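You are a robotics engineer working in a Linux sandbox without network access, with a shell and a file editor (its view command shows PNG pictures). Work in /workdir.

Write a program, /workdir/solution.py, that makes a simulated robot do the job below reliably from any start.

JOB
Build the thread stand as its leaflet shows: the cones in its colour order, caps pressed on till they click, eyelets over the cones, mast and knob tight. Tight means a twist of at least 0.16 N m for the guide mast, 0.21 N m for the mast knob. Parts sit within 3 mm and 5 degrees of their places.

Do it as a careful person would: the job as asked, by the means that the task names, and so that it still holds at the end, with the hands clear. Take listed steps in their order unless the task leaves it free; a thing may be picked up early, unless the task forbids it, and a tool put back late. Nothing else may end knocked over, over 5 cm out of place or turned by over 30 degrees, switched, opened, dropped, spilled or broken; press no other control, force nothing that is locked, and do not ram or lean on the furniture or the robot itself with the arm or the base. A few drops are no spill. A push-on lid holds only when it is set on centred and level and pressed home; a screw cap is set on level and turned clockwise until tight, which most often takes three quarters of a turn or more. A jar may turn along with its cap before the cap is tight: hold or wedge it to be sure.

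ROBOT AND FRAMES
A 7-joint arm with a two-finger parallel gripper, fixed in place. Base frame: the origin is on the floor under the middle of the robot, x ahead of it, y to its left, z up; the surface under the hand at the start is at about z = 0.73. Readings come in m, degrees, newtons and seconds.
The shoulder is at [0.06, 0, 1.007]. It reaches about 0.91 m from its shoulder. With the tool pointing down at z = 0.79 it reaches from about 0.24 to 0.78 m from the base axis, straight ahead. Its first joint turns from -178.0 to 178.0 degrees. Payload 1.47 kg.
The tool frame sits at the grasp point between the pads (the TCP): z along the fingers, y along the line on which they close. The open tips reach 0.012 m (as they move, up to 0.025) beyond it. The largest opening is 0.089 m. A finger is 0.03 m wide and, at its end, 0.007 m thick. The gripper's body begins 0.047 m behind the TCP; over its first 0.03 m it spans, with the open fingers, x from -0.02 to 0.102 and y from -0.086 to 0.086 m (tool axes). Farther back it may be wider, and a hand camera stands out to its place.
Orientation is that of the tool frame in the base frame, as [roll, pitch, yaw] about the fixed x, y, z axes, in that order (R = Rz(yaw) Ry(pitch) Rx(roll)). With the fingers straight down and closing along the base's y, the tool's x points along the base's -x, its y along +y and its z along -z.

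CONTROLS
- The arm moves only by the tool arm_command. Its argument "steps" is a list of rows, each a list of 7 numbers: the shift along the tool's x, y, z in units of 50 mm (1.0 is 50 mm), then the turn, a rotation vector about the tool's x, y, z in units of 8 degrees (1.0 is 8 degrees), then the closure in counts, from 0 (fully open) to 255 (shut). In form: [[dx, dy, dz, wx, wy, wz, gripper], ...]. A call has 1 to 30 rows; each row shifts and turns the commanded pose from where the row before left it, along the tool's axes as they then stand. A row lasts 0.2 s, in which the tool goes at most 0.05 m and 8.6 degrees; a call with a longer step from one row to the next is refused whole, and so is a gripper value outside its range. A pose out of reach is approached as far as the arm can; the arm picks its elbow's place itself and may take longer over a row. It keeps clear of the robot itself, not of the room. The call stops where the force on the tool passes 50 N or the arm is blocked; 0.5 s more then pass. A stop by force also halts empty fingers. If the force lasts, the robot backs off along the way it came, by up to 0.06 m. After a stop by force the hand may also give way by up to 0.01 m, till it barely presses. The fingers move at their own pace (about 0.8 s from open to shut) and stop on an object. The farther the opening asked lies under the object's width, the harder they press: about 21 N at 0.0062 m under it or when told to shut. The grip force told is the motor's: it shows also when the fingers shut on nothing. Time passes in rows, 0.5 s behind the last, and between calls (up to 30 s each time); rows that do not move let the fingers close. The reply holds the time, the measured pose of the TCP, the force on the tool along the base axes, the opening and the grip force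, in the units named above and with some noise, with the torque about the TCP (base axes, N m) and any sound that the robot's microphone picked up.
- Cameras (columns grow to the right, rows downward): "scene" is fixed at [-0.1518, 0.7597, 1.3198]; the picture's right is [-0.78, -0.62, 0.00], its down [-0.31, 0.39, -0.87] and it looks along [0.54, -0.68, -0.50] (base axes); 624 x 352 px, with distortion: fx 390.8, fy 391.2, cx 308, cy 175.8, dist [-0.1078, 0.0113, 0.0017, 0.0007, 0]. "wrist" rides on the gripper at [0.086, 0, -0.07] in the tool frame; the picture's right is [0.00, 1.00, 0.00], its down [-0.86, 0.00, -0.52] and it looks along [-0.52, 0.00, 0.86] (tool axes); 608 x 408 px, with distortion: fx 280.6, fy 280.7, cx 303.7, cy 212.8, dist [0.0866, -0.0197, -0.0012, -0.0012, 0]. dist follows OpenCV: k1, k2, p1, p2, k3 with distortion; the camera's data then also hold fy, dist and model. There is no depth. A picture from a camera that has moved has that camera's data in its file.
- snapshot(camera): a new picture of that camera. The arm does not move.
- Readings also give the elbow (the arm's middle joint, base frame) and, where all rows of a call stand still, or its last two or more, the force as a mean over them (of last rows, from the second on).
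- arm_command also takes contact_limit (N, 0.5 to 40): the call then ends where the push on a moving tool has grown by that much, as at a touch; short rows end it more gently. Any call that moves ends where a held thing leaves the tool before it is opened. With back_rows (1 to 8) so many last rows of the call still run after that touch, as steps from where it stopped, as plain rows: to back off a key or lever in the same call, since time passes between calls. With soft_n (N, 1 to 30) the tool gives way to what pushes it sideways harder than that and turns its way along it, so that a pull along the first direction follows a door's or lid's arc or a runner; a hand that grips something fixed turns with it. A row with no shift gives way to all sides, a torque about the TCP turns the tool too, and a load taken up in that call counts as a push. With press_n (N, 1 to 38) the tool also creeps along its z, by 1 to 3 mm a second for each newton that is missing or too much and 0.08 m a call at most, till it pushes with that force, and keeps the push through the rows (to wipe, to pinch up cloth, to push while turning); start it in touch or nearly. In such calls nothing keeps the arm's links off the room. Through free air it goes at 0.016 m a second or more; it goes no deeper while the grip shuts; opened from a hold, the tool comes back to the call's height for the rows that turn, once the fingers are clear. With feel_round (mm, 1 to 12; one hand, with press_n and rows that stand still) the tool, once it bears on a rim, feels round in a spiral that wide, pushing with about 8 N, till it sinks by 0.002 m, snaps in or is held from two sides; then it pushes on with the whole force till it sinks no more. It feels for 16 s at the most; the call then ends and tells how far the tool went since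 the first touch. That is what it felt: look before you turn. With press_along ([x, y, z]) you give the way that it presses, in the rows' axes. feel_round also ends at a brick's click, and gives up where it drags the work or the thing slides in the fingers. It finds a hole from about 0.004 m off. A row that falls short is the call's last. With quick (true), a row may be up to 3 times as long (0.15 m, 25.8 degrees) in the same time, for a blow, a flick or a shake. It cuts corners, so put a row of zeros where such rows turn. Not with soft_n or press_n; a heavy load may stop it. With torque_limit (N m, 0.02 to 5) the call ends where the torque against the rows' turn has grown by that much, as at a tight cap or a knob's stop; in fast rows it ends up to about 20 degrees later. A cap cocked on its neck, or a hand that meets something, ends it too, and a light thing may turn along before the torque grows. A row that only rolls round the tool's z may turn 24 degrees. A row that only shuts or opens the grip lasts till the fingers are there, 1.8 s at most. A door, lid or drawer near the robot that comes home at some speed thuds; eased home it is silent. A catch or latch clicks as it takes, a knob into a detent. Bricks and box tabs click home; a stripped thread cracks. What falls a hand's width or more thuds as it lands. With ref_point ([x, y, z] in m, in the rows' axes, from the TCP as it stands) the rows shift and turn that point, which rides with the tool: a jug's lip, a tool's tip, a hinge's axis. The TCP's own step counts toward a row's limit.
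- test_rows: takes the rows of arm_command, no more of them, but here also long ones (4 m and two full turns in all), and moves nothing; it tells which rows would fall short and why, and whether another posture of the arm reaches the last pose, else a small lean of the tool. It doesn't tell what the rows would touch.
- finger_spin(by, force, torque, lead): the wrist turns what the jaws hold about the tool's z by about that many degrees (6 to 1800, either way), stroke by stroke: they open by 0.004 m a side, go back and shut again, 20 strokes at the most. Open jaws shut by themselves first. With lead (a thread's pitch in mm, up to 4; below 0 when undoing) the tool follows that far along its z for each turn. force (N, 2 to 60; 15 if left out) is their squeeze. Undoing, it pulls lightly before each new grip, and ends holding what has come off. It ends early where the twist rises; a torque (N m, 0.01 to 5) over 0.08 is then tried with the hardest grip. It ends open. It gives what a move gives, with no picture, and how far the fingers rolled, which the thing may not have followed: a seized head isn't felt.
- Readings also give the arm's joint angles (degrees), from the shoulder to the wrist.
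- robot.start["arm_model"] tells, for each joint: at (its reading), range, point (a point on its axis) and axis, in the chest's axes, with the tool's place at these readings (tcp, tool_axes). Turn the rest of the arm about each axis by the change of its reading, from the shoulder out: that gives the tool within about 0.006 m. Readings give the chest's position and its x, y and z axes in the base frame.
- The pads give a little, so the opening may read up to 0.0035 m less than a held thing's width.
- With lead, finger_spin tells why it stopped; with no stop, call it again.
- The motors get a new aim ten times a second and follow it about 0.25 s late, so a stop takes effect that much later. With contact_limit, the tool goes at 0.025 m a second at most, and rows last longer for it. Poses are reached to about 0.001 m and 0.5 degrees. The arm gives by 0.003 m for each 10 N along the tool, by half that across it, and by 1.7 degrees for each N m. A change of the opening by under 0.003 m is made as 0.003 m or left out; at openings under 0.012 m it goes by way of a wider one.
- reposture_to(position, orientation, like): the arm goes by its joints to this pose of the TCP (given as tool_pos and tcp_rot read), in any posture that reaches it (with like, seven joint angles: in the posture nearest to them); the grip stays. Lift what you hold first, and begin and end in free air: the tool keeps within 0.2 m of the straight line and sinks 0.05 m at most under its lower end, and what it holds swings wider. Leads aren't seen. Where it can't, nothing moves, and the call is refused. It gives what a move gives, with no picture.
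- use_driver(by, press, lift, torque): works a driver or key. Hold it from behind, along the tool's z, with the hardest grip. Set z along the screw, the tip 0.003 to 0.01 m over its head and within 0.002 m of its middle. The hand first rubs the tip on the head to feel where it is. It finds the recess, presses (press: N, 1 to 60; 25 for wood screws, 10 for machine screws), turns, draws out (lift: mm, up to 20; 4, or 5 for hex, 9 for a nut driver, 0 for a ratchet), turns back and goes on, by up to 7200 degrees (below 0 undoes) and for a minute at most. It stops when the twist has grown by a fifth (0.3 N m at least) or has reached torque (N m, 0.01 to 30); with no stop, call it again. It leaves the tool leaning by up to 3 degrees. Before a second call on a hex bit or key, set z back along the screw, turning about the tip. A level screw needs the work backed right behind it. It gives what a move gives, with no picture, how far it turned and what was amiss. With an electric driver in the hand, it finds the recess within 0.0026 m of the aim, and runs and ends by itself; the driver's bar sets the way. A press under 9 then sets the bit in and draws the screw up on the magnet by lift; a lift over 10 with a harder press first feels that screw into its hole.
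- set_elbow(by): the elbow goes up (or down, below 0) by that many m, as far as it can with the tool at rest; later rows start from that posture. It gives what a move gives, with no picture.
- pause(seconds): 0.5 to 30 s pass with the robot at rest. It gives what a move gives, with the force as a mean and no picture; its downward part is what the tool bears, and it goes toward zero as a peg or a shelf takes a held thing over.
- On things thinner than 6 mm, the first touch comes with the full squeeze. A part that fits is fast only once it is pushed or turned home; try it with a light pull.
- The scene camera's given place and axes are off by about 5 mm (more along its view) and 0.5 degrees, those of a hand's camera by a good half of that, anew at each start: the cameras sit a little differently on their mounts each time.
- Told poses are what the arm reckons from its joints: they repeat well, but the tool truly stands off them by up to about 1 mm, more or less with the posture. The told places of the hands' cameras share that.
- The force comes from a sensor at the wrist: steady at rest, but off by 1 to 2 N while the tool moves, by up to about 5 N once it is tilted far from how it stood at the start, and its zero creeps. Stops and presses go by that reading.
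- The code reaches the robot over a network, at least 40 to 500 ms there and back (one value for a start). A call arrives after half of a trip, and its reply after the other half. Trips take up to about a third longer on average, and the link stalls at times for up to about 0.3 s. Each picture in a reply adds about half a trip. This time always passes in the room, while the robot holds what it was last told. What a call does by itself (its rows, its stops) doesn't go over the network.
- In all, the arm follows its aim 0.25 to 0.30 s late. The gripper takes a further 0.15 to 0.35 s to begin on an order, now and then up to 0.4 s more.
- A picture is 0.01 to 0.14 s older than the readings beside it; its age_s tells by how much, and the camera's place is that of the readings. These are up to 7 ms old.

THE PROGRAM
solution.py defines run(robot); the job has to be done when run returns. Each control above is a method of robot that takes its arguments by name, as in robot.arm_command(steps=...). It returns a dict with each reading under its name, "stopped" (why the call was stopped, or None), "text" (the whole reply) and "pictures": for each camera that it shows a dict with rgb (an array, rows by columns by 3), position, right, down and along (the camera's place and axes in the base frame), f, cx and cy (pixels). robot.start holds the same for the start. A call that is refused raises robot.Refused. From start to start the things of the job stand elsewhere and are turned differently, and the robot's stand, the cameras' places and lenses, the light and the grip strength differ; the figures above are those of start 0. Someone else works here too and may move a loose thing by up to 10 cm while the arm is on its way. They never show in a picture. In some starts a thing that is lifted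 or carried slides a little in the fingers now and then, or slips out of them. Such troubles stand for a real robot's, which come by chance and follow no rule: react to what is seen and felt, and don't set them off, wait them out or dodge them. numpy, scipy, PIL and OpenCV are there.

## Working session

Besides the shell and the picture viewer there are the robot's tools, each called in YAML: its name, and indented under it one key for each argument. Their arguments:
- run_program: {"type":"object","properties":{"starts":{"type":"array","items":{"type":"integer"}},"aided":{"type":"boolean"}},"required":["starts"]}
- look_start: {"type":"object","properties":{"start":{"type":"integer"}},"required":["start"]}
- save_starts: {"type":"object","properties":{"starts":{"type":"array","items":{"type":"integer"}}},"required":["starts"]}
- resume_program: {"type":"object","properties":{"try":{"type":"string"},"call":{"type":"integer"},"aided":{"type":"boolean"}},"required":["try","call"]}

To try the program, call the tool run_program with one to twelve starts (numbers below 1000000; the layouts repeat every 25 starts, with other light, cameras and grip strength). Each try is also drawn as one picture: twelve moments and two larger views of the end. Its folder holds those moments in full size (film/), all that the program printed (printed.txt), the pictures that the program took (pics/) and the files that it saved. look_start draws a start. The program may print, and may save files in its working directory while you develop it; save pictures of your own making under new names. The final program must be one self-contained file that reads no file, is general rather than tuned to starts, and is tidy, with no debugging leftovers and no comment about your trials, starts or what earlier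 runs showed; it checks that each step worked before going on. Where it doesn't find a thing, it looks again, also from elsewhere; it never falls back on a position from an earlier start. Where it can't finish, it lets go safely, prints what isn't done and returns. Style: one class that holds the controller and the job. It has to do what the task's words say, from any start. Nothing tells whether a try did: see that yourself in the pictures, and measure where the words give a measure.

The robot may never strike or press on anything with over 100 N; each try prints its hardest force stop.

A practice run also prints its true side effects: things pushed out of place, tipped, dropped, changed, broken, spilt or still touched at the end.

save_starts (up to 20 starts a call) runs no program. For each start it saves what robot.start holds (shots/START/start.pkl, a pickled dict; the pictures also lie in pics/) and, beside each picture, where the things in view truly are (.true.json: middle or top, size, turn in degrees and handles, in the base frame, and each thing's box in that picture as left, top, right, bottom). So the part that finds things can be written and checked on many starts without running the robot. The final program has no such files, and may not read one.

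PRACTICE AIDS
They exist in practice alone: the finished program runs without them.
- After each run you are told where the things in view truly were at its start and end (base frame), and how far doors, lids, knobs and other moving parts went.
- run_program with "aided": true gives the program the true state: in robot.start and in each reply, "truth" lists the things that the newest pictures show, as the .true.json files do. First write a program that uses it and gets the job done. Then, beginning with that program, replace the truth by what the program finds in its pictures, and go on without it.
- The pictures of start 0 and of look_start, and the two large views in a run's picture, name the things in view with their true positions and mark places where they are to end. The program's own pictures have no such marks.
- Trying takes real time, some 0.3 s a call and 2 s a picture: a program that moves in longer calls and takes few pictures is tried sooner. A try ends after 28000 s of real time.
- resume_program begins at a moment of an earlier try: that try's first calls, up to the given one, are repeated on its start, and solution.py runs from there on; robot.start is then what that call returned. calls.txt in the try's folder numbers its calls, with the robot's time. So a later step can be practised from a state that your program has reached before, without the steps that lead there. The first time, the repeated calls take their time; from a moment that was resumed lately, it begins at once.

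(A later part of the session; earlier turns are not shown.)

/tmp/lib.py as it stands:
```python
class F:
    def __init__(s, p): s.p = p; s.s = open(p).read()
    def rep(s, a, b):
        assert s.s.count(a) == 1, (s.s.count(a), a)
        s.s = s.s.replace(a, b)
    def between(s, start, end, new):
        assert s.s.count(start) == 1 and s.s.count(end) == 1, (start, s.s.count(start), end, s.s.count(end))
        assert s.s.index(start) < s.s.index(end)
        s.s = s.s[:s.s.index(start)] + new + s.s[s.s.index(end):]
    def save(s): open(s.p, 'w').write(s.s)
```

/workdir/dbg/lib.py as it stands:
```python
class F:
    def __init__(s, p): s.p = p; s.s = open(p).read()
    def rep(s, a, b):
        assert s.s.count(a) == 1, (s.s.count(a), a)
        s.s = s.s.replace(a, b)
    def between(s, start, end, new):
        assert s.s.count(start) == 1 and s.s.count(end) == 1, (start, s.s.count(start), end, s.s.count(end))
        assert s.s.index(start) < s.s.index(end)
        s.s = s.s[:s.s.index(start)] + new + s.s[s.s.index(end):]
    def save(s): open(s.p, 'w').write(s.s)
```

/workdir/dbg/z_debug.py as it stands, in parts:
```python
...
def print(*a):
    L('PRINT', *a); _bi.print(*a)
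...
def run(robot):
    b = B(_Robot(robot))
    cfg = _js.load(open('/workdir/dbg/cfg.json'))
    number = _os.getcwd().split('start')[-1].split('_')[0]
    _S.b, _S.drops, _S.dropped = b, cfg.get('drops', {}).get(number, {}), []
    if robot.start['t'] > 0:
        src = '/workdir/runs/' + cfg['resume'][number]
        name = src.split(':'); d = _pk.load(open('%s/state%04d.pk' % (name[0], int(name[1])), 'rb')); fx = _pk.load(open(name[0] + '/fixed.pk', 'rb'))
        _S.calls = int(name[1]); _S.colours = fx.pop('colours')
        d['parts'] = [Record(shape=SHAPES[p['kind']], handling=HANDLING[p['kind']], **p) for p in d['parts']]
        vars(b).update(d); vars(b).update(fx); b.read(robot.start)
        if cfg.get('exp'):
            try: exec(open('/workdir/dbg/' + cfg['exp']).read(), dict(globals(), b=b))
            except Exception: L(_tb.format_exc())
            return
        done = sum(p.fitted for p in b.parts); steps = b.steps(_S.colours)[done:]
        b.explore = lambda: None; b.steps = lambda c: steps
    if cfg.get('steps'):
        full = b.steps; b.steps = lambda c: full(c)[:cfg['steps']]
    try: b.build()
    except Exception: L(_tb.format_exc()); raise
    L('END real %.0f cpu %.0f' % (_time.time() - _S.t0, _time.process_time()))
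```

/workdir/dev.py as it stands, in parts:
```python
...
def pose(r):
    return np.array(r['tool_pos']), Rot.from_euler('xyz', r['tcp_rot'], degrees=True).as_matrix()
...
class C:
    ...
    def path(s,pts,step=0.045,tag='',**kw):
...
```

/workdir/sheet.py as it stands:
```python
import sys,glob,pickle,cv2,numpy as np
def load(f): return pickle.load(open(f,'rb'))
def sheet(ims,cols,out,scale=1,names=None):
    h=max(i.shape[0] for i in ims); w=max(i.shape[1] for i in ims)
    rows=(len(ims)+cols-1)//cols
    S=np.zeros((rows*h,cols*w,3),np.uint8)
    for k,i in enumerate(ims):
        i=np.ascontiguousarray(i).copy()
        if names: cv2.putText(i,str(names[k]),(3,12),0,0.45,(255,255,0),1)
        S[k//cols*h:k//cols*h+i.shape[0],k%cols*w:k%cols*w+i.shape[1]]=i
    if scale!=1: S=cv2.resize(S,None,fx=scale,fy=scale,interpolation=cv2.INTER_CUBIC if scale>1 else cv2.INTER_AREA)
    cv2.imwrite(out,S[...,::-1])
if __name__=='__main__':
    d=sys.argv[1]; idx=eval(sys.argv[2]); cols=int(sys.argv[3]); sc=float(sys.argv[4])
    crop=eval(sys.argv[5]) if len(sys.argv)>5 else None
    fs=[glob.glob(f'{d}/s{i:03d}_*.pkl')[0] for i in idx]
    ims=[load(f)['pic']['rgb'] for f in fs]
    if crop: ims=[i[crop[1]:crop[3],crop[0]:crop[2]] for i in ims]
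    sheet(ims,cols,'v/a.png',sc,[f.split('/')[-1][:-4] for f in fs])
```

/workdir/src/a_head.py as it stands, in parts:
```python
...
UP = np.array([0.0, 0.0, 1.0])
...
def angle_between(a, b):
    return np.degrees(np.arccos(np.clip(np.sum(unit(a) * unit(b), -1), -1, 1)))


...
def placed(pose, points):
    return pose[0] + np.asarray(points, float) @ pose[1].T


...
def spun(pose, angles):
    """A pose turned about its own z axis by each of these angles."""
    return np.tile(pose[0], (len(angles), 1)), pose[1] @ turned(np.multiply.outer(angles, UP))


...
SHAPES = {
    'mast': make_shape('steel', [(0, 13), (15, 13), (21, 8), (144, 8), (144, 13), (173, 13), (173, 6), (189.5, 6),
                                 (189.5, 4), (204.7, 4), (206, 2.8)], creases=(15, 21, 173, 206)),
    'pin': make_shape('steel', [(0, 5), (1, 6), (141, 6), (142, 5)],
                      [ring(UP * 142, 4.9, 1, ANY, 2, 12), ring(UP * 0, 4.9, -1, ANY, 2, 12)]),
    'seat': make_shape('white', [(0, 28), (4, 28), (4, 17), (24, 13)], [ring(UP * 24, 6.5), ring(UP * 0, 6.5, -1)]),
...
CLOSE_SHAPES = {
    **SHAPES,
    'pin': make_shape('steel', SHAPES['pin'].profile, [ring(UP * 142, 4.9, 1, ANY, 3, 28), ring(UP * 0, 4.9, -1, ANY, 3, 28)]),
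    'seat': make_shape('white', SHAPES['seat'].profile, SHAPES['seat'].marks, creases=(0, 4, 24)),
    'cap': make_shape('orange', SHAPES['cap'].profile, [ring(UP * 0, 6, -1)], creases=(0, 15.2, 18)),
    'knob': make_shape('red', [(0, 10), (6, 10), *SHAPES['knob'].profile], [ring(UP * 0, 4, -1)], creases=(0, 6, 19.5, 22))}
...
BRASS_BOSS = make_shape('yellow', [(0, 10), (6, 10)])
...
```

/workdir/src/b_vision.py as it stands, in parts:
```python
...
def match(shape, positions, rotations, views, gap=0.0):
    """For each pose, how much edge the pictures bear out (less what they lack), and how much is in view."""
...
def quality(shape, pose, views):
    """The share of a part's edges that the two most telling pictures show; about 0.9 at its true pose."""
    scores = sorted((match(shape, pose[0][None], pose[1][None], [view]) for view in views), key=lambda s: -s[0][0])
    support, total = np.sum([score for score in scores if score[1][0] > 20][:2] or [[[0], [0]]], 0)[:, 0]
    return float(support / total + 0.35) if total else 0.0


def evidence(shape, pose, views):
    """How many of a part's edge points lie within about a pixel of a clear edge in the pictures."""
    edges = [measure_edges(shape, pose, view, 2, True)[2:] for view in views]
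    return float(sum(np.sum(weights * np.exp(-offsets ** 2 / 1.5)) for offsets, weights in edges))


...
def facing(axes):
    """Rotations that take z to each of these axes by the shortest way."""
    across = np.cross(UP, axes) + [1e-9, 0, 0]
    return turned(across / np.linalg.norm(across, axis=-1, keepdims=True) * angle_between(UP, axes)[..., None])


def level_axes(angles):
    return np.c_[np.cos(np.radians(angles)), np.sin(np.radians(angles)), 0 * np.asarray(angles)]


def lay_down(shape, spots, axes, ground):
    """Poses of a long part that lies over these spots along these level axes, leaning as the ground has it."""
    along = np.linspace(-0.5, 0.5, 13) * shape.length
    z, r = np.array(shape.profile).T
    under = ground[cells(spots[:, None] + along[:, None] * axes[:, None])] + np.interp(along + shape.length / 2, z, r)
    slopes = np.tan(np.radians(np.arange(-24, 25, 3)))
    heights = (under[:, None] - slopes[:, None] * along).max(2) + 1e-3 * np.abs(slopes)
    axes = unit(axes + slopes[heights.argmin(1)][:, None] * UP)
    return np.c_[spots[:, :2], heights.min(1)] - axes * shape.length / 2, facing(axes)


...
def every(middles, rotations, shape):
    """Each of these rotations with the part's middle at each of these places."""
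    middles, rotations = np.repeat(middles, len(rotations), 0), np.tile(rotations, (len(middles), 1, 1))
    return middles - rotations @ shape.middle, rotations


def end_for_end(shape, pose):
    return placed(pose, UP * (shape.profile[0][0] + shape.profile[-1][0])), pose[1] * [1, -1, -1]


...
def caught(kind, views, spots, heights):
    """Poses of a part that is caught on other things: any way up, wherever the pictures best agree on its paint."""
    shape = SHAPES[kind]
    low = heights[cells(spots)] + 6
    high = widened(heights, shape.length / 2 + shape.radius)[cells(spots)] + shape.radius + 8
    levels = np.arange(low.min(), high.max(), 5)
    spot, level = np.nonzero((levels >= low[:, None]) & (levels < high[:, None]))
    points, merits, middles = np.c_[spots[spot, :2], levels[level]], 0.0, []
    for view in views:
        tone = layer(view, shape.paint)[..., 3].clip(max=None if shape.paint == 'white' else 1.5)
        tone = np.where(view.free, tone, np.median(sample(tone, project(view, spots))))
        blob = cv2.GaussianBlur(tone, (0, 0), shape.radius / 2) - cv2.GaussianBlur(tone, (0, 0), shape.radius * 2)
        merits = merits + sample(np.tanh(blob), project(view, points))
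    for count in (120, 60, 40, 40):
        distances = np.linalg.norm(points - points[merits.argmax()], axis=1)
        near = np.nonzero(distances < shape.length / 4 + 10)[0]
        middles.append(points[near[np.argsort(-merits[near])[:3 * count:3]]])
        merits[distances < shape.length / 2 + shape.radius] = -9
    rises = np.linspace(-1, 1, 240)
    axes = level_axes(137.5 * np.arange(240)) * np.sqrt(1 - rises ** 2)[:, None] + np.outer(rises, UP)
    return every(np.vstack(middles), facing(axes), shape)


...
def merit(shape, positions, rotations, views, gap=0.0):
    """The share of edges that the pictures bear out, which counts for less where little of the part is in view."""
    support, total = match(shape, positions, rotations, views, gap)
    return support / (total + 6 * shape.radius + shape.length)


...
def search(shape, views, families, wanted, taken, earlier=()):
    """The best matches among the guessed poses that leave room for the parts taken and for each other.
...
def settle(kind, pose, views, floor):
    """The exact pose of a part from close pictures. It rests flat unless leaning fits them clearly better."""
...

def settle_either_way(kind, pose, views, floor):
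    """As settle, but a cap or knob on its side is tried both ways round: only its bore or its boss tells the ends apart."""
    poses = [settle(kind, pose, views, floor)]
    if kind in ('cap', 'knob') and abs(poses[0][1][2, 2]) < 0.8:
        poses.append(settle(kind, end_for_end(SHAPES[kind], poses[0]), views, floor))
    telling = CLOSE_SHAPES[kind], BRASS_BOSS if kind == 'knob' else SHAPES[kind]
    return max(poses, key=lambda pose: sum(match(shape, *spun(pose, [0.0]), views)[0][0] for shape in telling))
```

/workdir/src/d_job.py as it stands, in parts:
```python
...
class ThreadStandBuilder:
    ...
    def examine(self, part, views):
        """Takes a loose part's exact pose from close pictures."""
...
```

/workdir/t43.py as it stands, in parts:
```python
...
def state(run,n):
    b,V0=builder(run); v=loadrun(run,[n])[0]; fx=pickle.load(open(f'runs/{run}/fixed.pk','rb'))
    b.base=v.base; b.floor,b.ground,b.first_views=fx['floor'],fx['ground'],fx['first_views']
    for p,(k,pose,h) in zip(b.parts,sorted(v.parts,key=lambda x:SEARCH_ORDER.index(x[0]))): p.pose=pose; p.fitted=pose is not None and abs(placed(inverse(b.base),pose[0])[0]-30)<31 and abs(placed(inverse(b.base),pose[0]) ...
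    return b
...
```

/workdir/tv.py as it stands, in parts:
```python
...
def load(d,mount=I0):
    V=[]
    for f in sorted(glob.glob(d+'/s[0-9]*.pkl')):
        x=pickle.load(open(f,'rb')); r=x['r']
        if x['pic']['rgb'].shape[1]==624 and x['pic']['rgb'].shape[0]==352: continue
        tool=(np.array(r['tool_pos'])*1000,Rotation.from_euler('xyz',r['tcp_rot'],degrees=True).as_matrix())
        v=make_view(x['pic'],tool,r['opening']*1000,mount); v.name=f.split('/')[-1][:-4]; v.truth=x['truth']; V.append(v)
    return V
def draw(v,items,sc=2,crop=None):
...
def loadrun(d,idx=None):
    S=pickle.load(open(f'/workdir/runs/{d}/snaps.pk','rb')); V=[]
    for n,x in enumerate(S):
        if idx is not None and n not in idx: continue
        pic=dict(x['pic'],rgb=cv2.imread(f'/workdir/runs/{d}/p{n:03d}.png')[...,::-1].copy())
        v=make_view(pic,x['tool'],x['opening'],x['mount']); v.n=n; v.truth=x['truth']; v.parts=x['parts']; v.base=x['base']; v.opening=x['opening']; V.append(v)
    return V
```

View /workdir/v/a.png

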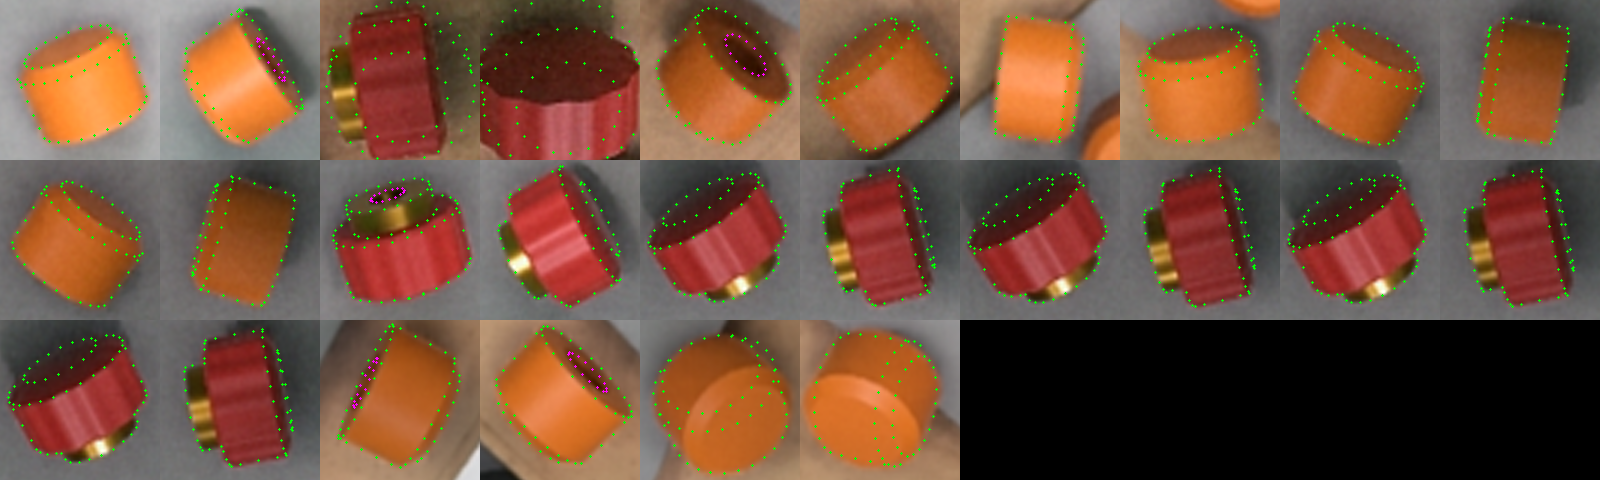

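```bash
cd /workdir; python - <<'EOF'
import sys; sys.path.insert(0,'/workdir/dbg')
from lib import F
f=F('src/b_vision.py')
f.rep("telling = CLOSE_SHAPES[kind], BRASS_BOSS if kind == 'knob' else SHAPES[kind]","telling = [SHAPES[kind], CLOSE_SHAPES[kind]] + [BRASS_BOSS] * (kind == 'knob')")
f.save()
EOF
./lg.sh 019_start36 'cap|Trying' | sed -n 1,70p | cut -c1-200
```

```text
 25 c15 cap [228.7 511.2 749.9] err [0.7 -1.8 1.9] tilt 11.3/0 q1.00
 25 c15 cap [165.1 536.2 748.3] err [0.1 -0.8 0.3] tilt 9.2/0 q1.00
 25 c15 cap [49.4 476.6 745.4] err [0.4 0.6 1.4] tilt 97.8/90 q0.97
 25 c15 cap [102. 439.1 744.7] tilt 61.5 q0.96
 70 c23 cap [228.7 511.2 749.9] err [0.7 -1.8 1.9] tilt 11.3/0 q1.00
 70 c23 cap [165.1 536.2 748.3] err [0.1 -0.8 0.3] tilt 9.2/0 q1.00
 70 c23 cap [49.4 476.6 745.4] err [0.4 0.6 1.4] tilt 97.8/90 q0.97
 70 c23 cap [102. 439.1 744.7] tilt 61.5 q0.96
 387 c175 PRINT Trying again, as the seat is not where it was.
 420 c189 cap [228.5 511.6 748.4] err [0.5 -1.4 0.4] tilt 11.1/0 q0.81
 420 c189 cap [165.7 536.5 748.1] err [-0.3 -0.5 0.1] tilt 9.0/0 q0.00
 420 c189 cap [49.2 475.2 744.7] err [0.2 -0.8 0.7] tilt 97.7/90 q0.94
 420 c189 cap [104.8 438.1 744.2] tilt 61.5 q0.74
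 754 c344 === STEP cap [0. 114. 0.] real 1600
 754 c344 plan cap cost 2.8 pick [540.8 71.5 765.3 133. -4.6 10.1] place [575.3 60.7 899.8 134.2 0. 0.] lift 0.0 lean 0 open 45
 769 c351 examine cap True [75, 76] [228.9 512.2 747.3] err [0.9 -0.8 -0.7] tilt 0.0/0 q0.91
 769 c351 plan cap cost 0.9 pick [539.3 71.8 763.8 137.3 -0. 0.] place [575.4 60.7 899.1 134.3 0. 0.] lift 0.0 lean 0 open 45
 777 c354 took cap o28.1 grasp [0.6 -0. 25.]
 782 c358 hold cap moved [0.3 -0.2 0.1] [-0.1 -0.1 -0.] [342. 503.4 935.1] err [-0. -0.6 -0.9] tilt 0.1/0 q0.88 snap 77
 790 c361 peck cap ON off 0.84 -0.71 over rim -11.1
 807 c374 sits cap True [341.7 501.8 882.6] err [0.7 -1.2 -0.4] tilt 0.0/0 q0.83
 807 c374 === STEP cap [0. 38. 0.] real 1732
 807 c374 plan cap cost 1.5 pick [547.9 78.6 764.9 113.8 -1.9 8.8] place [559.6 53.2 899.6 111.8 0. -0.] lift 0.0 lean -0 open 45
 817 c380 examine cap True [79, 80] [166.1 536.9 747.] err [0.1 -0.1 -1.] tilt 0.0/0 q0.92
 817 c380 plan cap cost 0.9 pick [547.3 78.8 763.5 115.6 -0. 0.] place [559.6 53.2 899.1 111.8 0. -0.] lift 0.0 lean -0 open 45
 825 c383 took cap o27.6 grasp [1.1 0. 25.5]
 831 c387 hold cap moved [-0.1 -0.3 0.3] [-0. 0.1 0.] [397.7 449.2 934.9] err [0.7 -0.8 -0.1] tilt 0.3/0 q0.82 snap 81
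 839 c390 peck cap ON off -0.40 -1.10 over rim -11.8
 855 c403 sits cap True [395.4 448. 882.6] err [0.4 -1. -0.4] tilt 0.0/0 q0.74
 855 c403 === STEP cap [0. -38. 0.] real 1867
 865 c408 examine cap True [83, 84] [49.4 475.8 743.2] err [0.4 -0.2 -0.8] tilt 90.0/90 q0.99
 865 c408 plan cap cost 18.0 pick [465.4 92.5 755.7 136. 44.9 -39.8] place [560.1 44.3 897. 120.7 7.8 29.] lift 0.0 lean -30 open 45
 871 c411 examine cap True [83, 84, 85] [49.6 475.6 743.3] err [0.6 -0.4 -0.7] tilt 90.0/90 q0.99
 871 c411 plan cap cost 17.5 pick [465.2 92.5 755.7 136.2 45. -39.6] place [560.1 44.3 897. 120.7 7.8 29.] lift 0.0 lean -30 open 45
 877 c413 took cap o27.6 grasp [2.4 -0. 27.3]
 886 c418 hold cap moved [-0.4 -0.4 -0.2] [-0.1 -0.4 0.] [450.5 394.4 933.] err [-0.5 -0.6 -1.] tilt 0.7/0 q0.90 snap 86
 893 c421 peck cap ON off 0.39 -0.60 over rim -11.0
 908 c432 sits cap True [449.1 394.2 882.6] err [0.1 -0.8 -0.4] tilt 0.0/0 q0.73
 908 c432 === STEP cap [0. -114. 0.] real 2005
 920 c438 examine cap True [88, 89] [105. 438.8 743.2] tilt 62.0 q0.89
 920 c438 plan cap cost 23.2 pick [440. 82.9 763.6 279.3 8. 31.7] place [555.6 38.9 900.3 286. -17.2 -24.6] lift 0.0 lean -30 open 45
 926 c441 examine cap True [88, 89, 90] [103.9 439.1 743.4] tilt 34.5 q0.90
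 926 c441 plan cap cost 12.8 pick [441.4 84.1 763.9 274.1 0.1 4.5] place [557.3 38.6 900.5 276.4 -21.2 -21.2] lift 0.0 lean -30 open 45
 931 c445 examine cap True [88, 89, 91] [103.7 438.5 744.6] tilt 19.4 q0.93
 931 c445 plan cap cost 10.4 pick [440.6 84.3 763. 155.2 -0.5 0.3] place [564. 37.3 900. 157.6 -5.2 19.3] lift 0.0 lean -20 open 45
 937 c447 examine cap True [88, 89, 92] [103.3 438.3 743.4] tilt 17.3 q0.93
 937 c447 plan cap cost 8.8 pick [438.9 84.6 762.6 133.4 4.5 -5.7] place [561.1 37.3 901.6 137.6 0.9 10.] lift 0.0 lean -10 open 45
 945 c450 took cap o28.1 grasp [1.4 0. 28.5]
 954 c455 hold cap moved [1.3 -0.3 -1.3] [0.1 14.5 -0.] [502.3 339.8 934.2] tilt 14.2 q0.94 snap 93
 966 c461 peck cap ON off 0.35 -0.54 over rim -11.4
 981 c473 sits cap True [502.8 340.4 882.6] tilt 0.0 q0.79
```

```bash
cd /workdir; grep -h -E "examine (cap|knob|seat)" runs/01[789]_*/log.txt -H | sed -E 's#runs/##; s#/log.txt: *# #' | awk '{ if (match($0,/tilt [0-9.]+(\/[0-9.]+)?/)) { s=substr($0,RSTART+5,RLENGTH-5); n=split(s,a,"/"); if ((a[1]>3 && a[1]<80) || (n>1 && a[2]>3 && a[2]<80)) print } }' | sed -E 's/ True//; s/cpu.*//; s/ +/ /g' | cut -c1-150; grep -h -E "hold (cap|knob|seat)" runs/01[789]_*/log.txt -H | sed -E 's#runs/##; s#/log.txt: *# #' | python -c "
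import sys,re
for l in sys.stdin:
    m=re.search(r'moved \[([^\]]+)\] \[([^\]]+)\]',l); r=[abs(float(x)) for x in m[2].split()]
    if max(r)>4: print(re.sub(' +',' ',l.strip())[:160])
"
```

```text
017_start0 858 c446 examine cap [89, 90] [342. 480.9 745.1] err [ 0. -0.1 1.1] tilt 24.2/25 q1.00 
017_start0 862 c449 examine cap [89, 90, 91] [341.9 480.9 745. ] err [-0.1 -0.1 1. ] tilt 24.3/25 q1.00 
017_start18 475 c206 examine seat [41, 42] [806.2 109.7 746.6] err [ 0.2 -0.3 -0.4] tilt 11.3/11 q1.00 
017_start20 446 c236 examine seat [50, 51] [692. 327.5 750.4] err [-0. 0.5 1.4] tilt 15.2/15 q0.97 
017_start20 453 c239 examine seat [50, 51, 52] [692.2 327.4 750.3] err [0.2 0.4 1.3] tilt 14.9/15 q0.97 
017_start4 511 c224 examine seat [45, 46] [755.2 150.7 749.9] err [0.2 0.7 0.9] tilt 16.0/16 q1.00 
017_start4 518 c227 examine seat [45, 46, 47] [755.3 150.6 750.4] err [0.3 0.6 1.4] tilt 16.2/16 q1.00 
017_start4 905 c413 examine cap [79, 80] [-21.6 491.1 745.1] err [0.4 0.1 0.1] tilt 28.8/29 q1.00 
017_start4 913 c416 examine cap [79, 80, 81] [-21.6 491. 745.2] err [0.4 0. 0.2] tilt 29.1/29 q0.99 
017_start6 417 c229 examine seat [49, 50] [ 601.5 -338.5 748.1] err [-1.5 -0.5 0.1] tilt 11.9/12 q1.00 
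017_start6 421 c232 examine seat [49, 50, 51] [ 601.3 -338.5 747.7] err [-1.7 -0.5 -0.3] tilt 11.9/12 q1.00 
017_start6 710 c412 examine cap [82, 83] [330.1 338.4 745.2] err [-0.9 -1.6 1.2] tilt 26.5/27 q1.00 
017_start6 713 c415 examine cap [82, 83, 84] [329.9 338.5 745.1] err [-1.1 -1.5 1.1] tilt 27.0/27 q1.00 
017_start7 498 c241 examine seat [53, 54] [ 656.3 -325.2 749.7] err [0.3 0.8 0.7] tilt 16.2/16 q1.00 
017_start7 502 c244 examine seat [53, 54, 55] [ 656.2 -325.2 749.8] err [0.2 0.8 0.8] tilt 16.4/16 q1.00 
017_start8 357 c206 examine seat [41, 42] [ 686.5 -218.6 748.4] err [ 0.5 -0.6 1.4] tilt 10.0/10 q1.00 
017_start8 360 c209 examine seat [41, 42, 43] [ 686.5 -218.4 747.7] err [ 0.5 -0.4 0.7] tilt 9.8/10 q1.00 
017_start8 396 c230 examine seat [47, 48] [683. -84.8 747.7] err [ 0. -0.8 0.7] tilt 10.4/11 q1.00 
017_start8 399 c233 examine seat [47, 48, 49] [683. -84.6 747.7] err [-0. -0.6 0.7] tilt 10.8/11 q1.00 
017_start8 433 c252 examine seat [52, 53] [ 657.1 -330.7 751.1] err [ 1.1 -0.7 2.1] tilt 14.9/15 q1.00 
017_start8 438 c255 examine seat [52, 53, 54] [ 656.7 -330.5 750.1] err [ 0.7 -0.5 1.1] tilt 15.1/15 q1.00 
018_start13 573 c300 examine seat [63, 64] [ 517. -347. 747.8] err [0. 0. 1.8] tilt 10.0/10 q1.00 
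018_start13 579 c303 examine seat [63, 64, 65] [ 517.2 -347. 748.4] err [ 0.2 -0. 2.4] tilt 9.9/10 q1.00 
018_start13 756 c396 examine cap [84, 85] [329.8 213.7 745.4] err [-0.2 0.7 1.4] tilt 25.2/26 q1.00 
018_start13 764 c399 examine cap [84, 85, 86] [329.8 213.8 745. ] err [-0.2 0.8 1. ] tilt 25.4/26 q0.99 
018_start14 372 c182 examine seat [36, 37] [ 632. -194.5 747.8] err [-1. -0.5 0.8] tilt 10.8/11 q0.99 
018_start14 375 c185 examine seat [36, 37, 38] [ 632. -194.5 747.6] err [-1. -0.5 0.6] tilt 11.0/11 q0.98 
018_start14 414 c202 examine seat [41, 42] [ 390.6 -396.9 747.4] err [-0.4 0.1 0.4] tilt 9.8/10 q1.00 
018_start14 419 c205 examine seat [41, 42, 43] [ 390.6 -396.9 747.1] err [-0.4 0.1 0.1] tilt 10.0/10 q1.00 
018_start14 461 c224 examine seat [46, 47] [ 551.9 -395.3 747.8] err [-1.1 -0.3 0.8] tilt 10.1/10 q1.00 
018_start14 465 c227 examine seat [46, 47, 48] [ 552. -395.3 747.5] err [-1. -0.3 0.5] tilt 10.2/10 q1.00 
018_start16 471 c260 examine seat [58, 59] [807.4 109.2 746.9] err [-1.6 1.2 -0.1] tilt 10.1/10 q0.98 
018_start16 477 c263 examine seat [58, 59, 60] [807.3 109. 746.4] err [-1.7 1. -0.6] tilt 10.4/10 q0.99 
018_start16 869 c502 examine cap [108, 109] [ 98.1 639.6 743.9] err [-1.9 -0.4 -0.1] tilt 22.3/23 q1.00 
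018_start16 873 c505 examine cap [108, 109, 110] [ 98.2 639.6 742.9] err [-1.8 -0.4 -1.1] tilt 22.4/23 q1.00 
018_start19 411 c224 examine seat [48, 49] [760.6 252.8 750.5] err [-0.4 -0.2 1.5] tilt 16.1/16 q0.97 
018_start19 418 c227 examine seat [48, 49, 50] [760.5 252.9 750.3] err [-0.5 -0.1 1.3] tilt 16.2/16 q1.00 
018_start19 780 c440 examine cap [93, 94] [162.7 375.5 744.8] err [-0.3 -0.5 0.8] tilt 9.7/28 q0.94 
018_start19 786 c443 examine cap [93, 94, 95] [162.5 375.2 745. ] err [-0.5 -0.8 1. ] tilt 27.4/28 q1.00 
018_start19 790 c446 examine cap [93, 94, 96] [162.5 375.3 745. ] err [-0.5 -0.7 1. ] tilt 27.6/28 q0.99 
018_start2 438 c226 examine seat [44, 45] [ 562.5 -288.3 748.5] err [-0.5 -0.3 1.5] tilt 11.8/12 q1.00 
018_start2 443 c229 examine seat [44, 45, 46] [ 562.4 -288.2 748.7] err [-0.6 -0.2 1.7] tilt 11.7/12 q1.00 
018_start21 454 c238 examine seat [51, 52] [ 516. -445.2 747.9] err [ 0. -0.2 0.9] tilt 10.2/10 q1.00 
018_start21 458 c241 examine seat [51, 52, 53] [ 515.5 -445.3 746.9] err [-0.5 -0.3 -0.1] tilt 10.1/10 q1.00 
018_start24 415 c219 examine seat [45, 46] [ 368.9 -340.3 748.5] err [-0.1 -0.3 1.5] tilt 11.3/11 q1.00 
018_start24 419 c222 examine seat [45, 46, 47] [ 368.7 -340.3 748.2] err [-0.3 -0.3 1.2] tilt 11.5/11 q1.00 
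019_start23 447 c238 examine seat [51, 52] [788.3 176. 747.7] err [-0.7 0. 0.7] tilt 10.1/10 q1.00 
019_start23 454 c241 examine seat [51, 52, 53] [788.3 176.2 747.6] err [-0.7 0.2 0.6] tilt 10.0/10 q1.00 
019_start27 453 c226 examine seat [47, 48] [ 563.1 -288.3 748.9] err [0.1 0.7 1.9] tilt 11.7/12 q1.00 
019_start27 458 c229 examine seat [47, 48, 49] [ 562.9 -288.3 748.7] err [-0.1 0.7 1.7] tilt 11.9/12 q1.00 
019_start30 482 c236 examine seat [50, 51] [800.1 102.7 747.7] err [0.1 0.7 0.7] tilt 10.6/11 q1.00 
019_start30 490 c239 examine seat [50, 51, 52] [800.2 102.6 748.1] err [0.2 0.6 1.1] tilt 10.6/11 q1.00 
019_start30 532 c260 examine seat [55, 56] [830.6 208.9 748.2] err [-0.4 -0.1 1.2] tilt 10.3/10 q0.94 
019_start30 540 c263 examine seat [55, 56, 57] [830.6 209.1 748.5] err [-0.4 0.1 1.5] tilt 10.4/10 q0.99 
019_start36 920 c438 examine cap [88, 89] [105. 438.8 743.2] tilt 62.0 q0.89 
019_start36 926 c441 examine cap [88, 89, 90] [103.9 439.1 743.4] tilt 34.5 q0.90 
019_start36 931 c445 examine cap [88, 89, 91] [103.7 438.5 744.6] tilt 19.4 q0.93 
019_start36 937 c447 examine cap [88, 89, 92] [103.3 438.3 743.4] tilt 17.3 q0.93 
019_start36 1044 c506 examine knob [101, 102] [789.9 179. 742.1] tilt 10.1 q0.98 
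019_start36 1049 c509 examine knob [101, 102, 103] [790.2 179. 741.9] tilt 9.9 q0.98 
019_start37 516 c233 examine seat [48, 49] [780.9 249.1 745.5] err [-0.1 -0.9 -1.5] tilt 12.0/12 q0.86 
019_start37 523 c236 examine seat [48, 49, 50] [780.7 249.4 745.4] err [-0.3 -0.6 -1.6] tilt 12.0/12 q0.96 
019_start37 844 c395 examine cap [77, 78] [ 21.2 558.7 742.4] err [ 1.2 -0.3 -1.6] tilt 24.0/24 q1.00 
019_start37 953 c446 examine cap [89, 90] [ 90.7 451. 743.1] tilt 17.5 q0.95 
019_start37 957 c449 examine cap [89, 90, 91] [ 90.5 450.8 743.7] tilt 31.9 q1.00 
019_start37 962 c452 examine cap [89, 90, 92] [ 90.7 450.9 743.8] tilt 32.1 q1.00 
019_start39 364 c190 examine seat [39, 40] [ 633.1 -194.6 748.5] err [ 0.1 -0.6 1.5] tilt 10.9/11 q1.00 
019_start39 368 c193 examine seat [39, 40, 41] [ 633.1 -194.6 748.6] err [ 0.1 -0.6 1.6] tilt 11.0/11 q1.00 
019_start39 404 c211 examine seat [44, 45] [ 553. -395.3 747.8] err [-0. -0.3 0.8] tilt 10.1/10 q1.00 
019_start39 408 c214 examine seat [44, 45, 46] [ 553.1 -395.3 747.9] err [ 0.1 -0.3 0.9] tilt 10.2/10 q1.00 
019_start39 445 c232 examine seat [49, 50] [ 391.7 -397.1 747.9] err [ 0.7 -0.1 0.9] tilt 9.8/10 q1.00 
019_start39 449 c235 examine seat [49, 50, 51] [ 391.7 -397.2 748. ] err [ 0.7 -0.2 1. ] tilt 9.9/10 q1.00 
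019_start39 733 c378 examine cap [84, 85] [279.7 -15.2 744.8] err [-0.3 -0.2 0.8] tilt 24.9/25 q1.00 
019_start39 736 c381 examine cap [84, 85, 86] [279.7 -15.1 744.6] err [-0.3 -0.1 0.6] tilt 25.1/25 q1.00 
019_start4 550 c232 examine seat [48, 49] [755.2 150.2 750.8] err [0.2 0.2 1.8] tilt 16.0/16 q1.00 
019_start4 561 c235 examine seat [48, 49, 50] [755.3 150.4 750.4] err [0.3 0.4 1.4] tilt 16.0/16 q1.00 
019_start4 950 c417 examine cap [82, 83] [-21.6 491.2 745.8] err [0.4 0.2 0.8] tilt 28.7/29 q1.00 
019_start4 958 c420 examine cap [82, 83, 84] [-21.5 491.2 745.2] err [0.5 0.2 0.2] tilt 29.0/29 q0.99 
019_start42 772 c433 examine cap [88, 89] [469. 4.3 744.4] err [-1. -0.7 0.4] tilt 23.4/24 q1.00 
019_start42 777 c436 examine cap [88, 89, 90] [469. 4.1 744.4] err [-1. -0.9 0.4] tilt 23.6/24 q1.00 
019_start46 480 c242 examine seat [53, 54] [ 516.2 -445.3 748.4] err [ 0.2 -0.3 1.4] tilt 10.2/10 q1.00 
019_start46 484 c245 examine seat [53, 54, 55] [ 516.3 -445.3 748.2] err [ 0.3 -0.3 1.2] tilt 10.3/10 q1.00 
019_start47 440 c209 examine seat [43, 44] [ 626.6 -344.1 747.6] err [-0.4 -0.1 0.6] tilt 10.3/10 q1.00 
019_start47 444 c212 examine seat [43, 44, 45] [ 626.4 -344.1 747.7] err [-0.6 -0.1 0.7] tilt 10.3/10 q1.00 
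019_start47 485 c230 examine seat [48, 49] [ 438.9 -324.4 751. ] err [-0.1 -0.4 1. ] tilt 18.7/19 q1.00 
019_start47 490 c233 examine seat [48, 49, 50] [ 438.8 -324.4 750.5] err [-0.2 -0.4 0.5] tilt 18.9/19 q1.00 
019_start47 837 c417 examine cap [82, 83] [332.8 499.2 744.9] err [ 0.8 0.2 -0.1] tilt 31.5/32 q1.00 
019_start47 843 c420 examine cap [82, 83, 84] [333. 499.3 745.1] err [1. 0.3 0.1] tilt 31.7/32 q1.00 
019_start27 1361 c728 hold knob moved [-5. 0. -1.4] [ 0. -9.8 -0. ] [512.3 -93.9 789. ] tilt 9.8 q0.58 snap 153
019_start27 1532 c812 hold knob moved [-3.9 -0. 0.6] [0. 4.7 0. ] [421.2 -30.8 791.5] tilt 89.8 q0.63 snap 175
019_start27 1579 c838 hold knob moved [1.3 0. 2.3] [-0. 14.1 0. ] [513.2 -92.9 783.2] tilt 14.5 q0.85 snap 182
019_start27 1680 c893 hold knob moved [-1.1 -0.1 -5. ] [ 0. -8.1 -0. ] [513.6 -99.4 791.4] tilt 8.2 q0.61 snap 196
019_start27 1733 c921 hold knob moved [-5.2 -0. 1.1] [-0. 4.8 -0. ] [425.2 -17.1 791.4] tilt 90.1 q0.60 snap 203
019_start36 954 c455 hold cap moved [ 1.3 -0.3 -1.3] [ 0.1 14.5 -0. ] [502.3 339.8 934.2] tilt 14.2 q0.94 snap 93
```

```bash
cd /workdir; python - <<'EOF'
import sys; sys.path.insert(0,'/workdir/dbg')
from lib import F
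f=F('src/b_vision.py')
f.rep('''    rises = np.linspace(-1, 1, 240)
    axes = level_axes(137.5 * np.arange(240)) * np.sqrt(1 - rises ** 2)[:, None] + np.outer(rises, UP)
    return every(np.vstack(middles), facing(axes), shape)''','''    return every(np.vstack(middles), facing(all_axes(240)), shape)''')
f.rep('''def lay_down(shape, spots, axes, ground):''','''def all_axes(count):
    """Directions spread evenly over the sphere."""
    rises = np.linspace(-1, 1, count)
    return level_axes(137.5 * np.arange(count)) * np.sqrt(1 - rises ** 2)[:, None] + np.outer(rises, UP)


def lay_down(shape, spots, axes, ground):''')
f.s=f.s[:f.s.index('def settle_either_way')]+'''def settle_any_way(kind, pose, views, floor):
    """As settle. A cap or knob has much the same outline any way up, so other ways are tried unless it stands flat."""
    shape, poses = SHAPES[kind], [settle(kind, pose, views, floor)]
    if kind not in ('cap', 'knob') or poses[0][1][2, 2] > 0.9999:
        return poses[0]

    def support(positions, rotations, gap=0.0):
        telling = [shape, CLOSE_SHAPES[kind]] + [BRASS_BOSS] * (kind == 'knob')
        return sum(match(part, positions, rotations, views, gap)[0] for part in telling)

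    centre, axes = UP * (shape.profile[0][0] + shape.length) / 2, all_axes(800)
    rotations = facing(axes)
    positions = placed(poses[0], centre) - rotations @ centre
    merits = support(positions, rotations, 1.5)
    for _ in range(4):
        best = merits.argmax()
        poses.append(settle(kind, (positions[best], rotations[best]), views, floor))
        merits[axes @ axes[best] > 0.85] = -np.inf
    return poses[support(*map(np.array, zip(*poses))).argmax()]
'''
f.save()
f=F('src/d_job.py')
f.rep("settle_either_way","settle_any_way")
f.save()
EOF
cat > t49.py <<'EOF'
# all logged examines of caps/knobs that were not flat: new fit against the old and the truth
from t43 import *
import re
ims=[]; half=int(sys.argv[1])
for run in sorted(os.listdir('runs'))[half::2]:
    if not os.path.exists(f'runs/{run}/fixed.pk') or run[:3]<'017': continue
    for l in open(f'runs/{run}/log.txt'):
        m=re.search(r'examine (cap|knob) True \[([\d, ]+)\] \[([^\]]+)\].*tilt ([\d.]+)(/[\d.]+)?',l)
        if not m or float(m[4])<3: continue
        kind=m[1]; idx=[int(a) for a in m[2].split(',')]; c=np.array(m[3].split(),float)
        V=loadrun(run,idx); b=state(run,idx[-1])
        p=min([p for p in b.parts if p.kind==kind and p.pose],key=lambda p:np.linalg.norm(p.pose[0]-c)); t=time.process_time()
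        b.missed=[]
        try: b.examine(p,V)
        except RuntimeError as e: print(run,idx,e); continue
        f=p.pose; tilt=angle_between(UP,f[1][:,2])
        if abs(tilt-float(m[4]))>2 or m[5] and abs(tilt-float(m[5][1:]))>2 or kind=='knob': print(run,kind,idx,'old',m[4],'new %.0f'%tilt,m[5] or '',f[1][:,2].round(1),'q%.2f cpu %.1f'%(quality(p.shape,f,V),time.process_time()-t),flush=True)
        if len(idx)==2: ims+=[draw(v,[(CLOSE_SHAPES[kind],f)],3,(placed(f,SHAPES[kind].middle),80)) for v in V[:2]]
sheet(ims,10,'v/%s.png'%'ab'[half])
EOF
(python t49.py 0 > /tmp/o0 2>&1 & python t49.py 1 > /tmp/o1 2>&1; wait); cat /tmp/o0 /tmp/o1
```

```text
017_start20 knob [100, 101] old 90.0 new 90  [ 0.6 -0.8 -0. ] q0.82 cpu 1.8
017_start20 knob [100, 101, 102] old 90.0 new 90  [ 0.6 -0.8  0. ] q0.85 cpu 1.9
018_start19 cap [93, 94] old 9.7 new 10 /28 [-0.2  0.   1. ] q0.96 cpu 1.2
019_start37 cap [89, 90, 91] old 31.9 new 18  [-0.3 -0.2  1. ] q0.95 cpu 2.1
019_start37 cap [89, 90, 92] old 32.1 new 19  [-0.2 -0.2  0.9] q0.96 cpu 1.9
018_start16 cap [97, 98, 99] old 87.9 new 20 /87 [0.2 0.2 0.9] q0.87 cpu 2.0
019_start27 knob [143, 144] old 180.0 new 180  [ 0.  0. -1.] q0.77 cpu 1.6
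019_start27 knob [143, 144, 145] old 180.0 new 180  [ 0. -0. -1.] q0.76 cpu 1.9
019_start27 knob [150, 151] old 90.0 new 90  [ 0.9 -0.4 -0. ] q0.70 cpu 1.4
019_start27 knob [150, 151, 152] old 90.0 new 90  [-0.9  0.4 -0. ] q0.81 cpu 1.9
019_start27 knob [157, 158] old 180.0 new 56  [0.8 0.3 0.6] q0.91 cpu 1.3
019_start27 knob [157, 158, 159] old 180.0 new 180  [-0. -0. -1.] q0.93 cpu 1.7
019_start27 knob [164, 165] old 90.0 new 90  [ 0.2 -1.  -0. ] q0.93 cpu 1.2
019_start27 knob [164, 165, 166] old 90.0 new 90  [ 0.2 -1.   0. ] q0.95 cpu 1.9
019_start27 knob [172, 173] old 180.0 new 55  [0.8 0.3 0.6] q0.90 cpu 1.2
019_start27 knob [172, 173, 174] old 180.0 new 180  [ 0. -0. -1.] q0.93 cpu 1.9
019_start27 knob [179, 180] old 90.0 new 90  [ 0.2 -1.  -0. ] q0.95 cpu 1.1
019_start27 knob [179, 180, 181] old 90.0 new 90  [ 0.2 -1.   0. ] q0.96 cpu 1.7
019_start27 knob [186, 187] old 180.0 new 51  [0.8 0.1 0.6] q0.88 cpu 1.2
019_start27 knob [186, 187, 188] old 180.0 new 180  [-0. -0. -1.] q0.93 cpu 1.7
019_start27 knob [193, 194] old 90.0 new 90  [ 0.2 -1.   0. ] q0.94 cpu 1.1
019_start27 knob [193, 194, 195] old 90.0 new 90  [ 0.2 -1.   0. ] q0.94 cpu 1.7
019_start27 knob [200, 201] old 180.0 new 59  [0.6 0.6 0.5] q0.88 cpu 1.2
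019_start27 knob [200, 201, 202] old 180.0 new 180  [-0.  0. -1.] q0.93 cpu 1.6
019_start27 knob [207, 208] old 90.0 new 90  [ 0.2 -1.   0. ] q0.95 cpu 1.5
019_start27 knob [207, 208, 209] old 90.0 new 90  [ 0.2 -1.   0. ] q0.97 cpu 1.7
019_start36 cap [88, 89] old 62.0 new 17  [-0.2 -0.2  1. ] q0.93 cpu 0.9
019_start36 cap [88, 89, 90] old 34.5 new 32  [-0.4 -0.4  0.8] q1.00 cpu 1.3
019_start36 cap [88, 89, 91] old 19.4 new 32  [-0.4 -0.4  0.8] q1.00 cpu 1.4
019_start36 knob [101, 102] old 10.1 new 10  [ 0.1 -0.1  1. ] q0.98 cpu 1.1
019_start36 knob [101, 102, 103] old 9.9 new 10  [ 0.1 -0.1  1. ] q0.99 cpu 1.7
019_start39 cap [84, 85] old 24.9 new 17 /25 [-0.3  0.   1. ] q0.97 cpu 1.3
```

```bash
cd /workdir; cat > t50.py <<'EOF'
# dump candidates and their features
from t43 import *
import re
half=int(sys.argv[1]); out=[]
for run in sorted(os.listdir('runs'))[half::2]:
    if not os.path.exists(f'runs/{run}/fixed.pk') or run[:3]<'017': continue
    for l in open(f'runs/{run}/log.txt'):
        m=re.search(r'examine (cap|knob) True \[([\d, ]+)\] \[([^\]]+)\].*tilt ([\d.]+)(/[\d.]+)?',l)
        if not m or float(m[4])<3: continue
        kind=m[1]; idx=[int(a) for a in m[2].split(',')]; c=np.array(m[3].split(),float)
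        V=loadrun(run,idx); b=state(run,idx[-1]); shape=SHAPES[kind]
        p=min([p for p in b.parts if p.kind==kind and p.pose],key=lambda p:np.linalg.norm(p.pose[0]-c))
        start=(c-p.pose[1]@shape.middle,p.pose[1])
        poses=[settle(kind,start,V,b.floor)]
        centre,axes=UP*(shape.profile[0][0]+shape.length)/2,all_axes(800); R=facing(axes); P=placed(poses[0],centre)-R@centre
        merits=merit(shape,P,R,V,1.0)
        for _ in range(4):
            k=merits.argmax(); poses.append(settle(kind,(P[k],R[k]),V,b.floor)); merits[axes@axes[k]>0.9]=-9
        poses.append(settle(kind,end_for_end(shape,poses[0]),V,b.floor))
        F=[]
        for f in poses:
            ms=[np.array(match(s,*spun(f,[0.0]),V))[:,0] for s in (shape,CLOSE_SHAPES[kind],BRASS_BOSS)]
            F.append([x[0]/x[1]+0.35 for x in ms]+[evidence(CLOSE_SHAPES[kind],f,V),quality(shape,f,V),ms[1][1]])
        out.append(dict(run=run,kind=kind,idx=idx,poses=poses,F=np.array(F),true=float(m[5][1:]) if m[5] else None,old=float(m[4])))
pickle.dump(out,open('/tmp/c%d.pk'%half,'wb'))
EOF
(python t50.py 0 > /tmp/o0 2>&1 & python t50.py 1 > /tmp/o1 2>&1; wait); cat /tmp/o0 /tmp/o1
cat > t51.py <<'EOF'
from tv import *
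C=sum([pickle.load(open('/tmp/c%d.pk'%h,'rb')) for h in (0,1)],[])
for c in C:
    A=np.array([p[1][:,2] for p in c['poses']]); T=angle_between(UP,A)
    t=c['true'] or {('019_start36','cap'):32,('019_start37','cap'):32}.get((c['run'],c['kind']),c['old'])
    ref=A[np.argmax(c['F'][:,0]+c['F'][:,2]*(c['kind']=='knob')-9*(np.abs(T-t)>4))]
    c['ok']=(A@ref>0.99)&(np.abs(T-t)<4)
    if not c['ok'].any(): print('none right',c['run'],c['idx'],T.round(),t)
def test(w,show=False):
    bad=0; marg=[]
    for c in C:
        F=c['F']; s=w[0]*F[:,0]+w[1]*F[:,1]+w[2]*F[:,2]*(c['kind']=='knob')+w[3]*F[:,3]/F[:,3].max()
        if not c['ok'].any() or c['ok'].all(): continue
        m=s[c['ok']].max()-s[~c['ok']].max(); marg.append(m); bad+=m<0
        if show and m<0.02: print(c['run'],c['kind'],c['idx'],'%.3f'%m,F[c['ok']][0],F[~c['ok']][s[~c['ok']].argmax()])
    return bad,np.sort(marg)[:6].round(3)
print(len(C))
for w in ([1,0,0,0],[1,0,.5,0],[1,0,1,0],[1,.5,.5,0],[1,1,1,0],[1,0,.5,.1],[1,0,.5,.3],[0,0,.5,1]): print(w,*test(w))
test([1,0,.5,.1],True)
EOF
python t51.py
```

```text
none right 019_start47 [82, 83] [ 55.  48.  56.  47.  62. 118.] 32.0
83
[1, 0, 0, 0] 5 [-0.12 -0.07 -0.06 -0.04 -0.03  0.  ]
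[1, 0, 0.5, 0] 1 [-0.04  0.    0.    0.02  0.02  0.03]
[1, 0, 1, 0] 1 [-0.04  0.    0.02  0.03  0.03  0.04]
[1, 0.5, 0.5, 0] 1 [-0.08  0.01  0.01  0.02  0.02  0.04]
[1, 1, 1, 0] 4 [-0.12 -0.03 -0.01 -0.    0.01  0.03]
[1, 0, 0.5, 0.1] 1 [-0.08  0.02  0.03  0.04  0.06  0.06]
[1, 0, 0.5, 0.3] 1 [-0.16  0.04  0.06  0.1   0.12  0.12]
[0, 0, 0.5, 1] 2 [-0.42 -0.02  0.    0.01  0.02  0.02]
017_start4 cap [79, 80] 0.017 [  1.     0.56   0.25 109.65   1.   387.56] [  1.     0.55   0.25  95.79   1.   381.74]
019_start36 cap [88, 89] -0.080 [  0.89   0.6    0.25  45.29   0.89 401.78] [  0.93   0.68   0.25  77.67   0.93 394.29]
```

```bash
cd /workdir; python - <<'EOF'
import sys; sys.path.insert(0,'/workdir/dbg')
from lib import F
f=F('src/b_vision.py')
f.s=f.s[:f.s.index('def settle_any_way')]+'''def settle_any_way(kind, pose, views, floor):
    """As settle. A cap or knob has much the same outline any way up, so other ways are tried unless it stands flat."""
    shape, first = SHAPES[kind], settle(kind, pose, views, floor)
    if kind not in ('cap', 'knob') or first[1][2, 2] > 0.9999:
        return first
    starts, axes = [end_for_end(shape, first)], all_axes(12000)
    rotations, centre = facing(axes), UP * (shape.profile[0][0] + shape.length) / 2
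    positions = placed(first, centre) + np.random.default_rng(0).normal(size=axes.shape) - rotations @ centre
    merits = merit(shape, positions, rotations, views, 1.0)
    for _ in range(5):
        starts.append((positions[merits.argmax()], rotations[merits.argmax()]))
        merits[axes @ axes[merits.argmax()] > 0.95] = -9
    poses = [first, *(settle(kind, start, views, floor) for start in starts)]
    exactness = np.array([evidence(CLOSE_SHAPES[kind], pose, views) for pose in poses])
    likely = [quality(shape, pose, views) + quality(BRASS_BOSS, pose, views) * (kind == 'knob') for pose in poses]
    return poses[np.argmax(likely + 0.3 * exactness / (exactness.max() + 1))]
'''
f.save()
EOF
sed -i "s/or kind=='knob': print/or kind=='knob' and len(idx)==2: print/" t49.py
(python t49.py 0 > /tmp/o0 2>&1 & python t49.py 1 > /tmp/o1 2>&1; wait); cat /tmp/o0 /tmp/o1
```

```text
017_start20 knob [100, 101] old 90.0 new 90  [ 0.6 -0.8 -0. ] q0.81 cpu 2.7
018_start19 cap [93, 94] old 9.7 new 28 /28 [-0.3 -0.3  0.9] q1.00 cpu 2.9
019_start37 cap [89, 90] old 17.5 new 32  [-0.4 -0.4  0.9] q1.00 cpu 2.8
019_start27 knob [143, 144] old 180.0 new 180  [ 0.  0. -1.] q0.77 cpu 2.6
019_start27 knob [150, 151] old 90.0 new 90  [ 0.9 -0.3 -0. ] q0.70 cpu 2.3
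019_start27 knob [157, 158] old 180.0 new 180  [ 0. -0. -1.] q0.94 cpu 2.3
019_start27 knob [164, 165] old 90.0 new 90  [ 0.2 -1.  -0. ] q0.93 cpu 1.7
019_start27 knob [172, 173] old 180.0 new 180  [-0. -0. -1.] q0.94 cpu 2.1
019_start27 knob [179, 180] old 90.0 new 90  [ 0.2 -1.  -0. ] q0.96 cpu 2.4
019_start27 knob [186, 187] old 180.0 new 180  [-0. -0. -1.] q0.93 cpu 2.4
019_start27 knob [193, 194] old 90.0 new 90  [ 0.2 -1.   0. ] q0.93 cpu 2.5
019_start27 knob [200, 201] old 180.0 new 180  [-0. -0. -1.] q0.94 cpu 2.1
019_start27 knob [207, 208] old 90.0 new 90  [ 0.2 -1.   0. ] q0.95 cpu 2.7
019_start36 cap [88, 89] old 62.0 new 32  [-0.4 -0.4  0.8] q1.00 cpu 2.9
019_start36 cap [88, 89, 90] old 34.5 new 32  [-0.4 -0.4  0.8] q1.00 cpu 3.9
019_start36 cap [88, 89, 91] old 19.4 new 32  [-0.4 -0.4  0.8] q1.00 cpu 3.5
019_start36 cap [88, 89, 92] old 17.3 new 32  [-0.4 -0.4  0.8] q1.00 cpu 3.5
019_start36 knob [101, 102] old 10.1 new 10  [ 0.1 -0.1  1. ] q0.99 cpu 2.0
```

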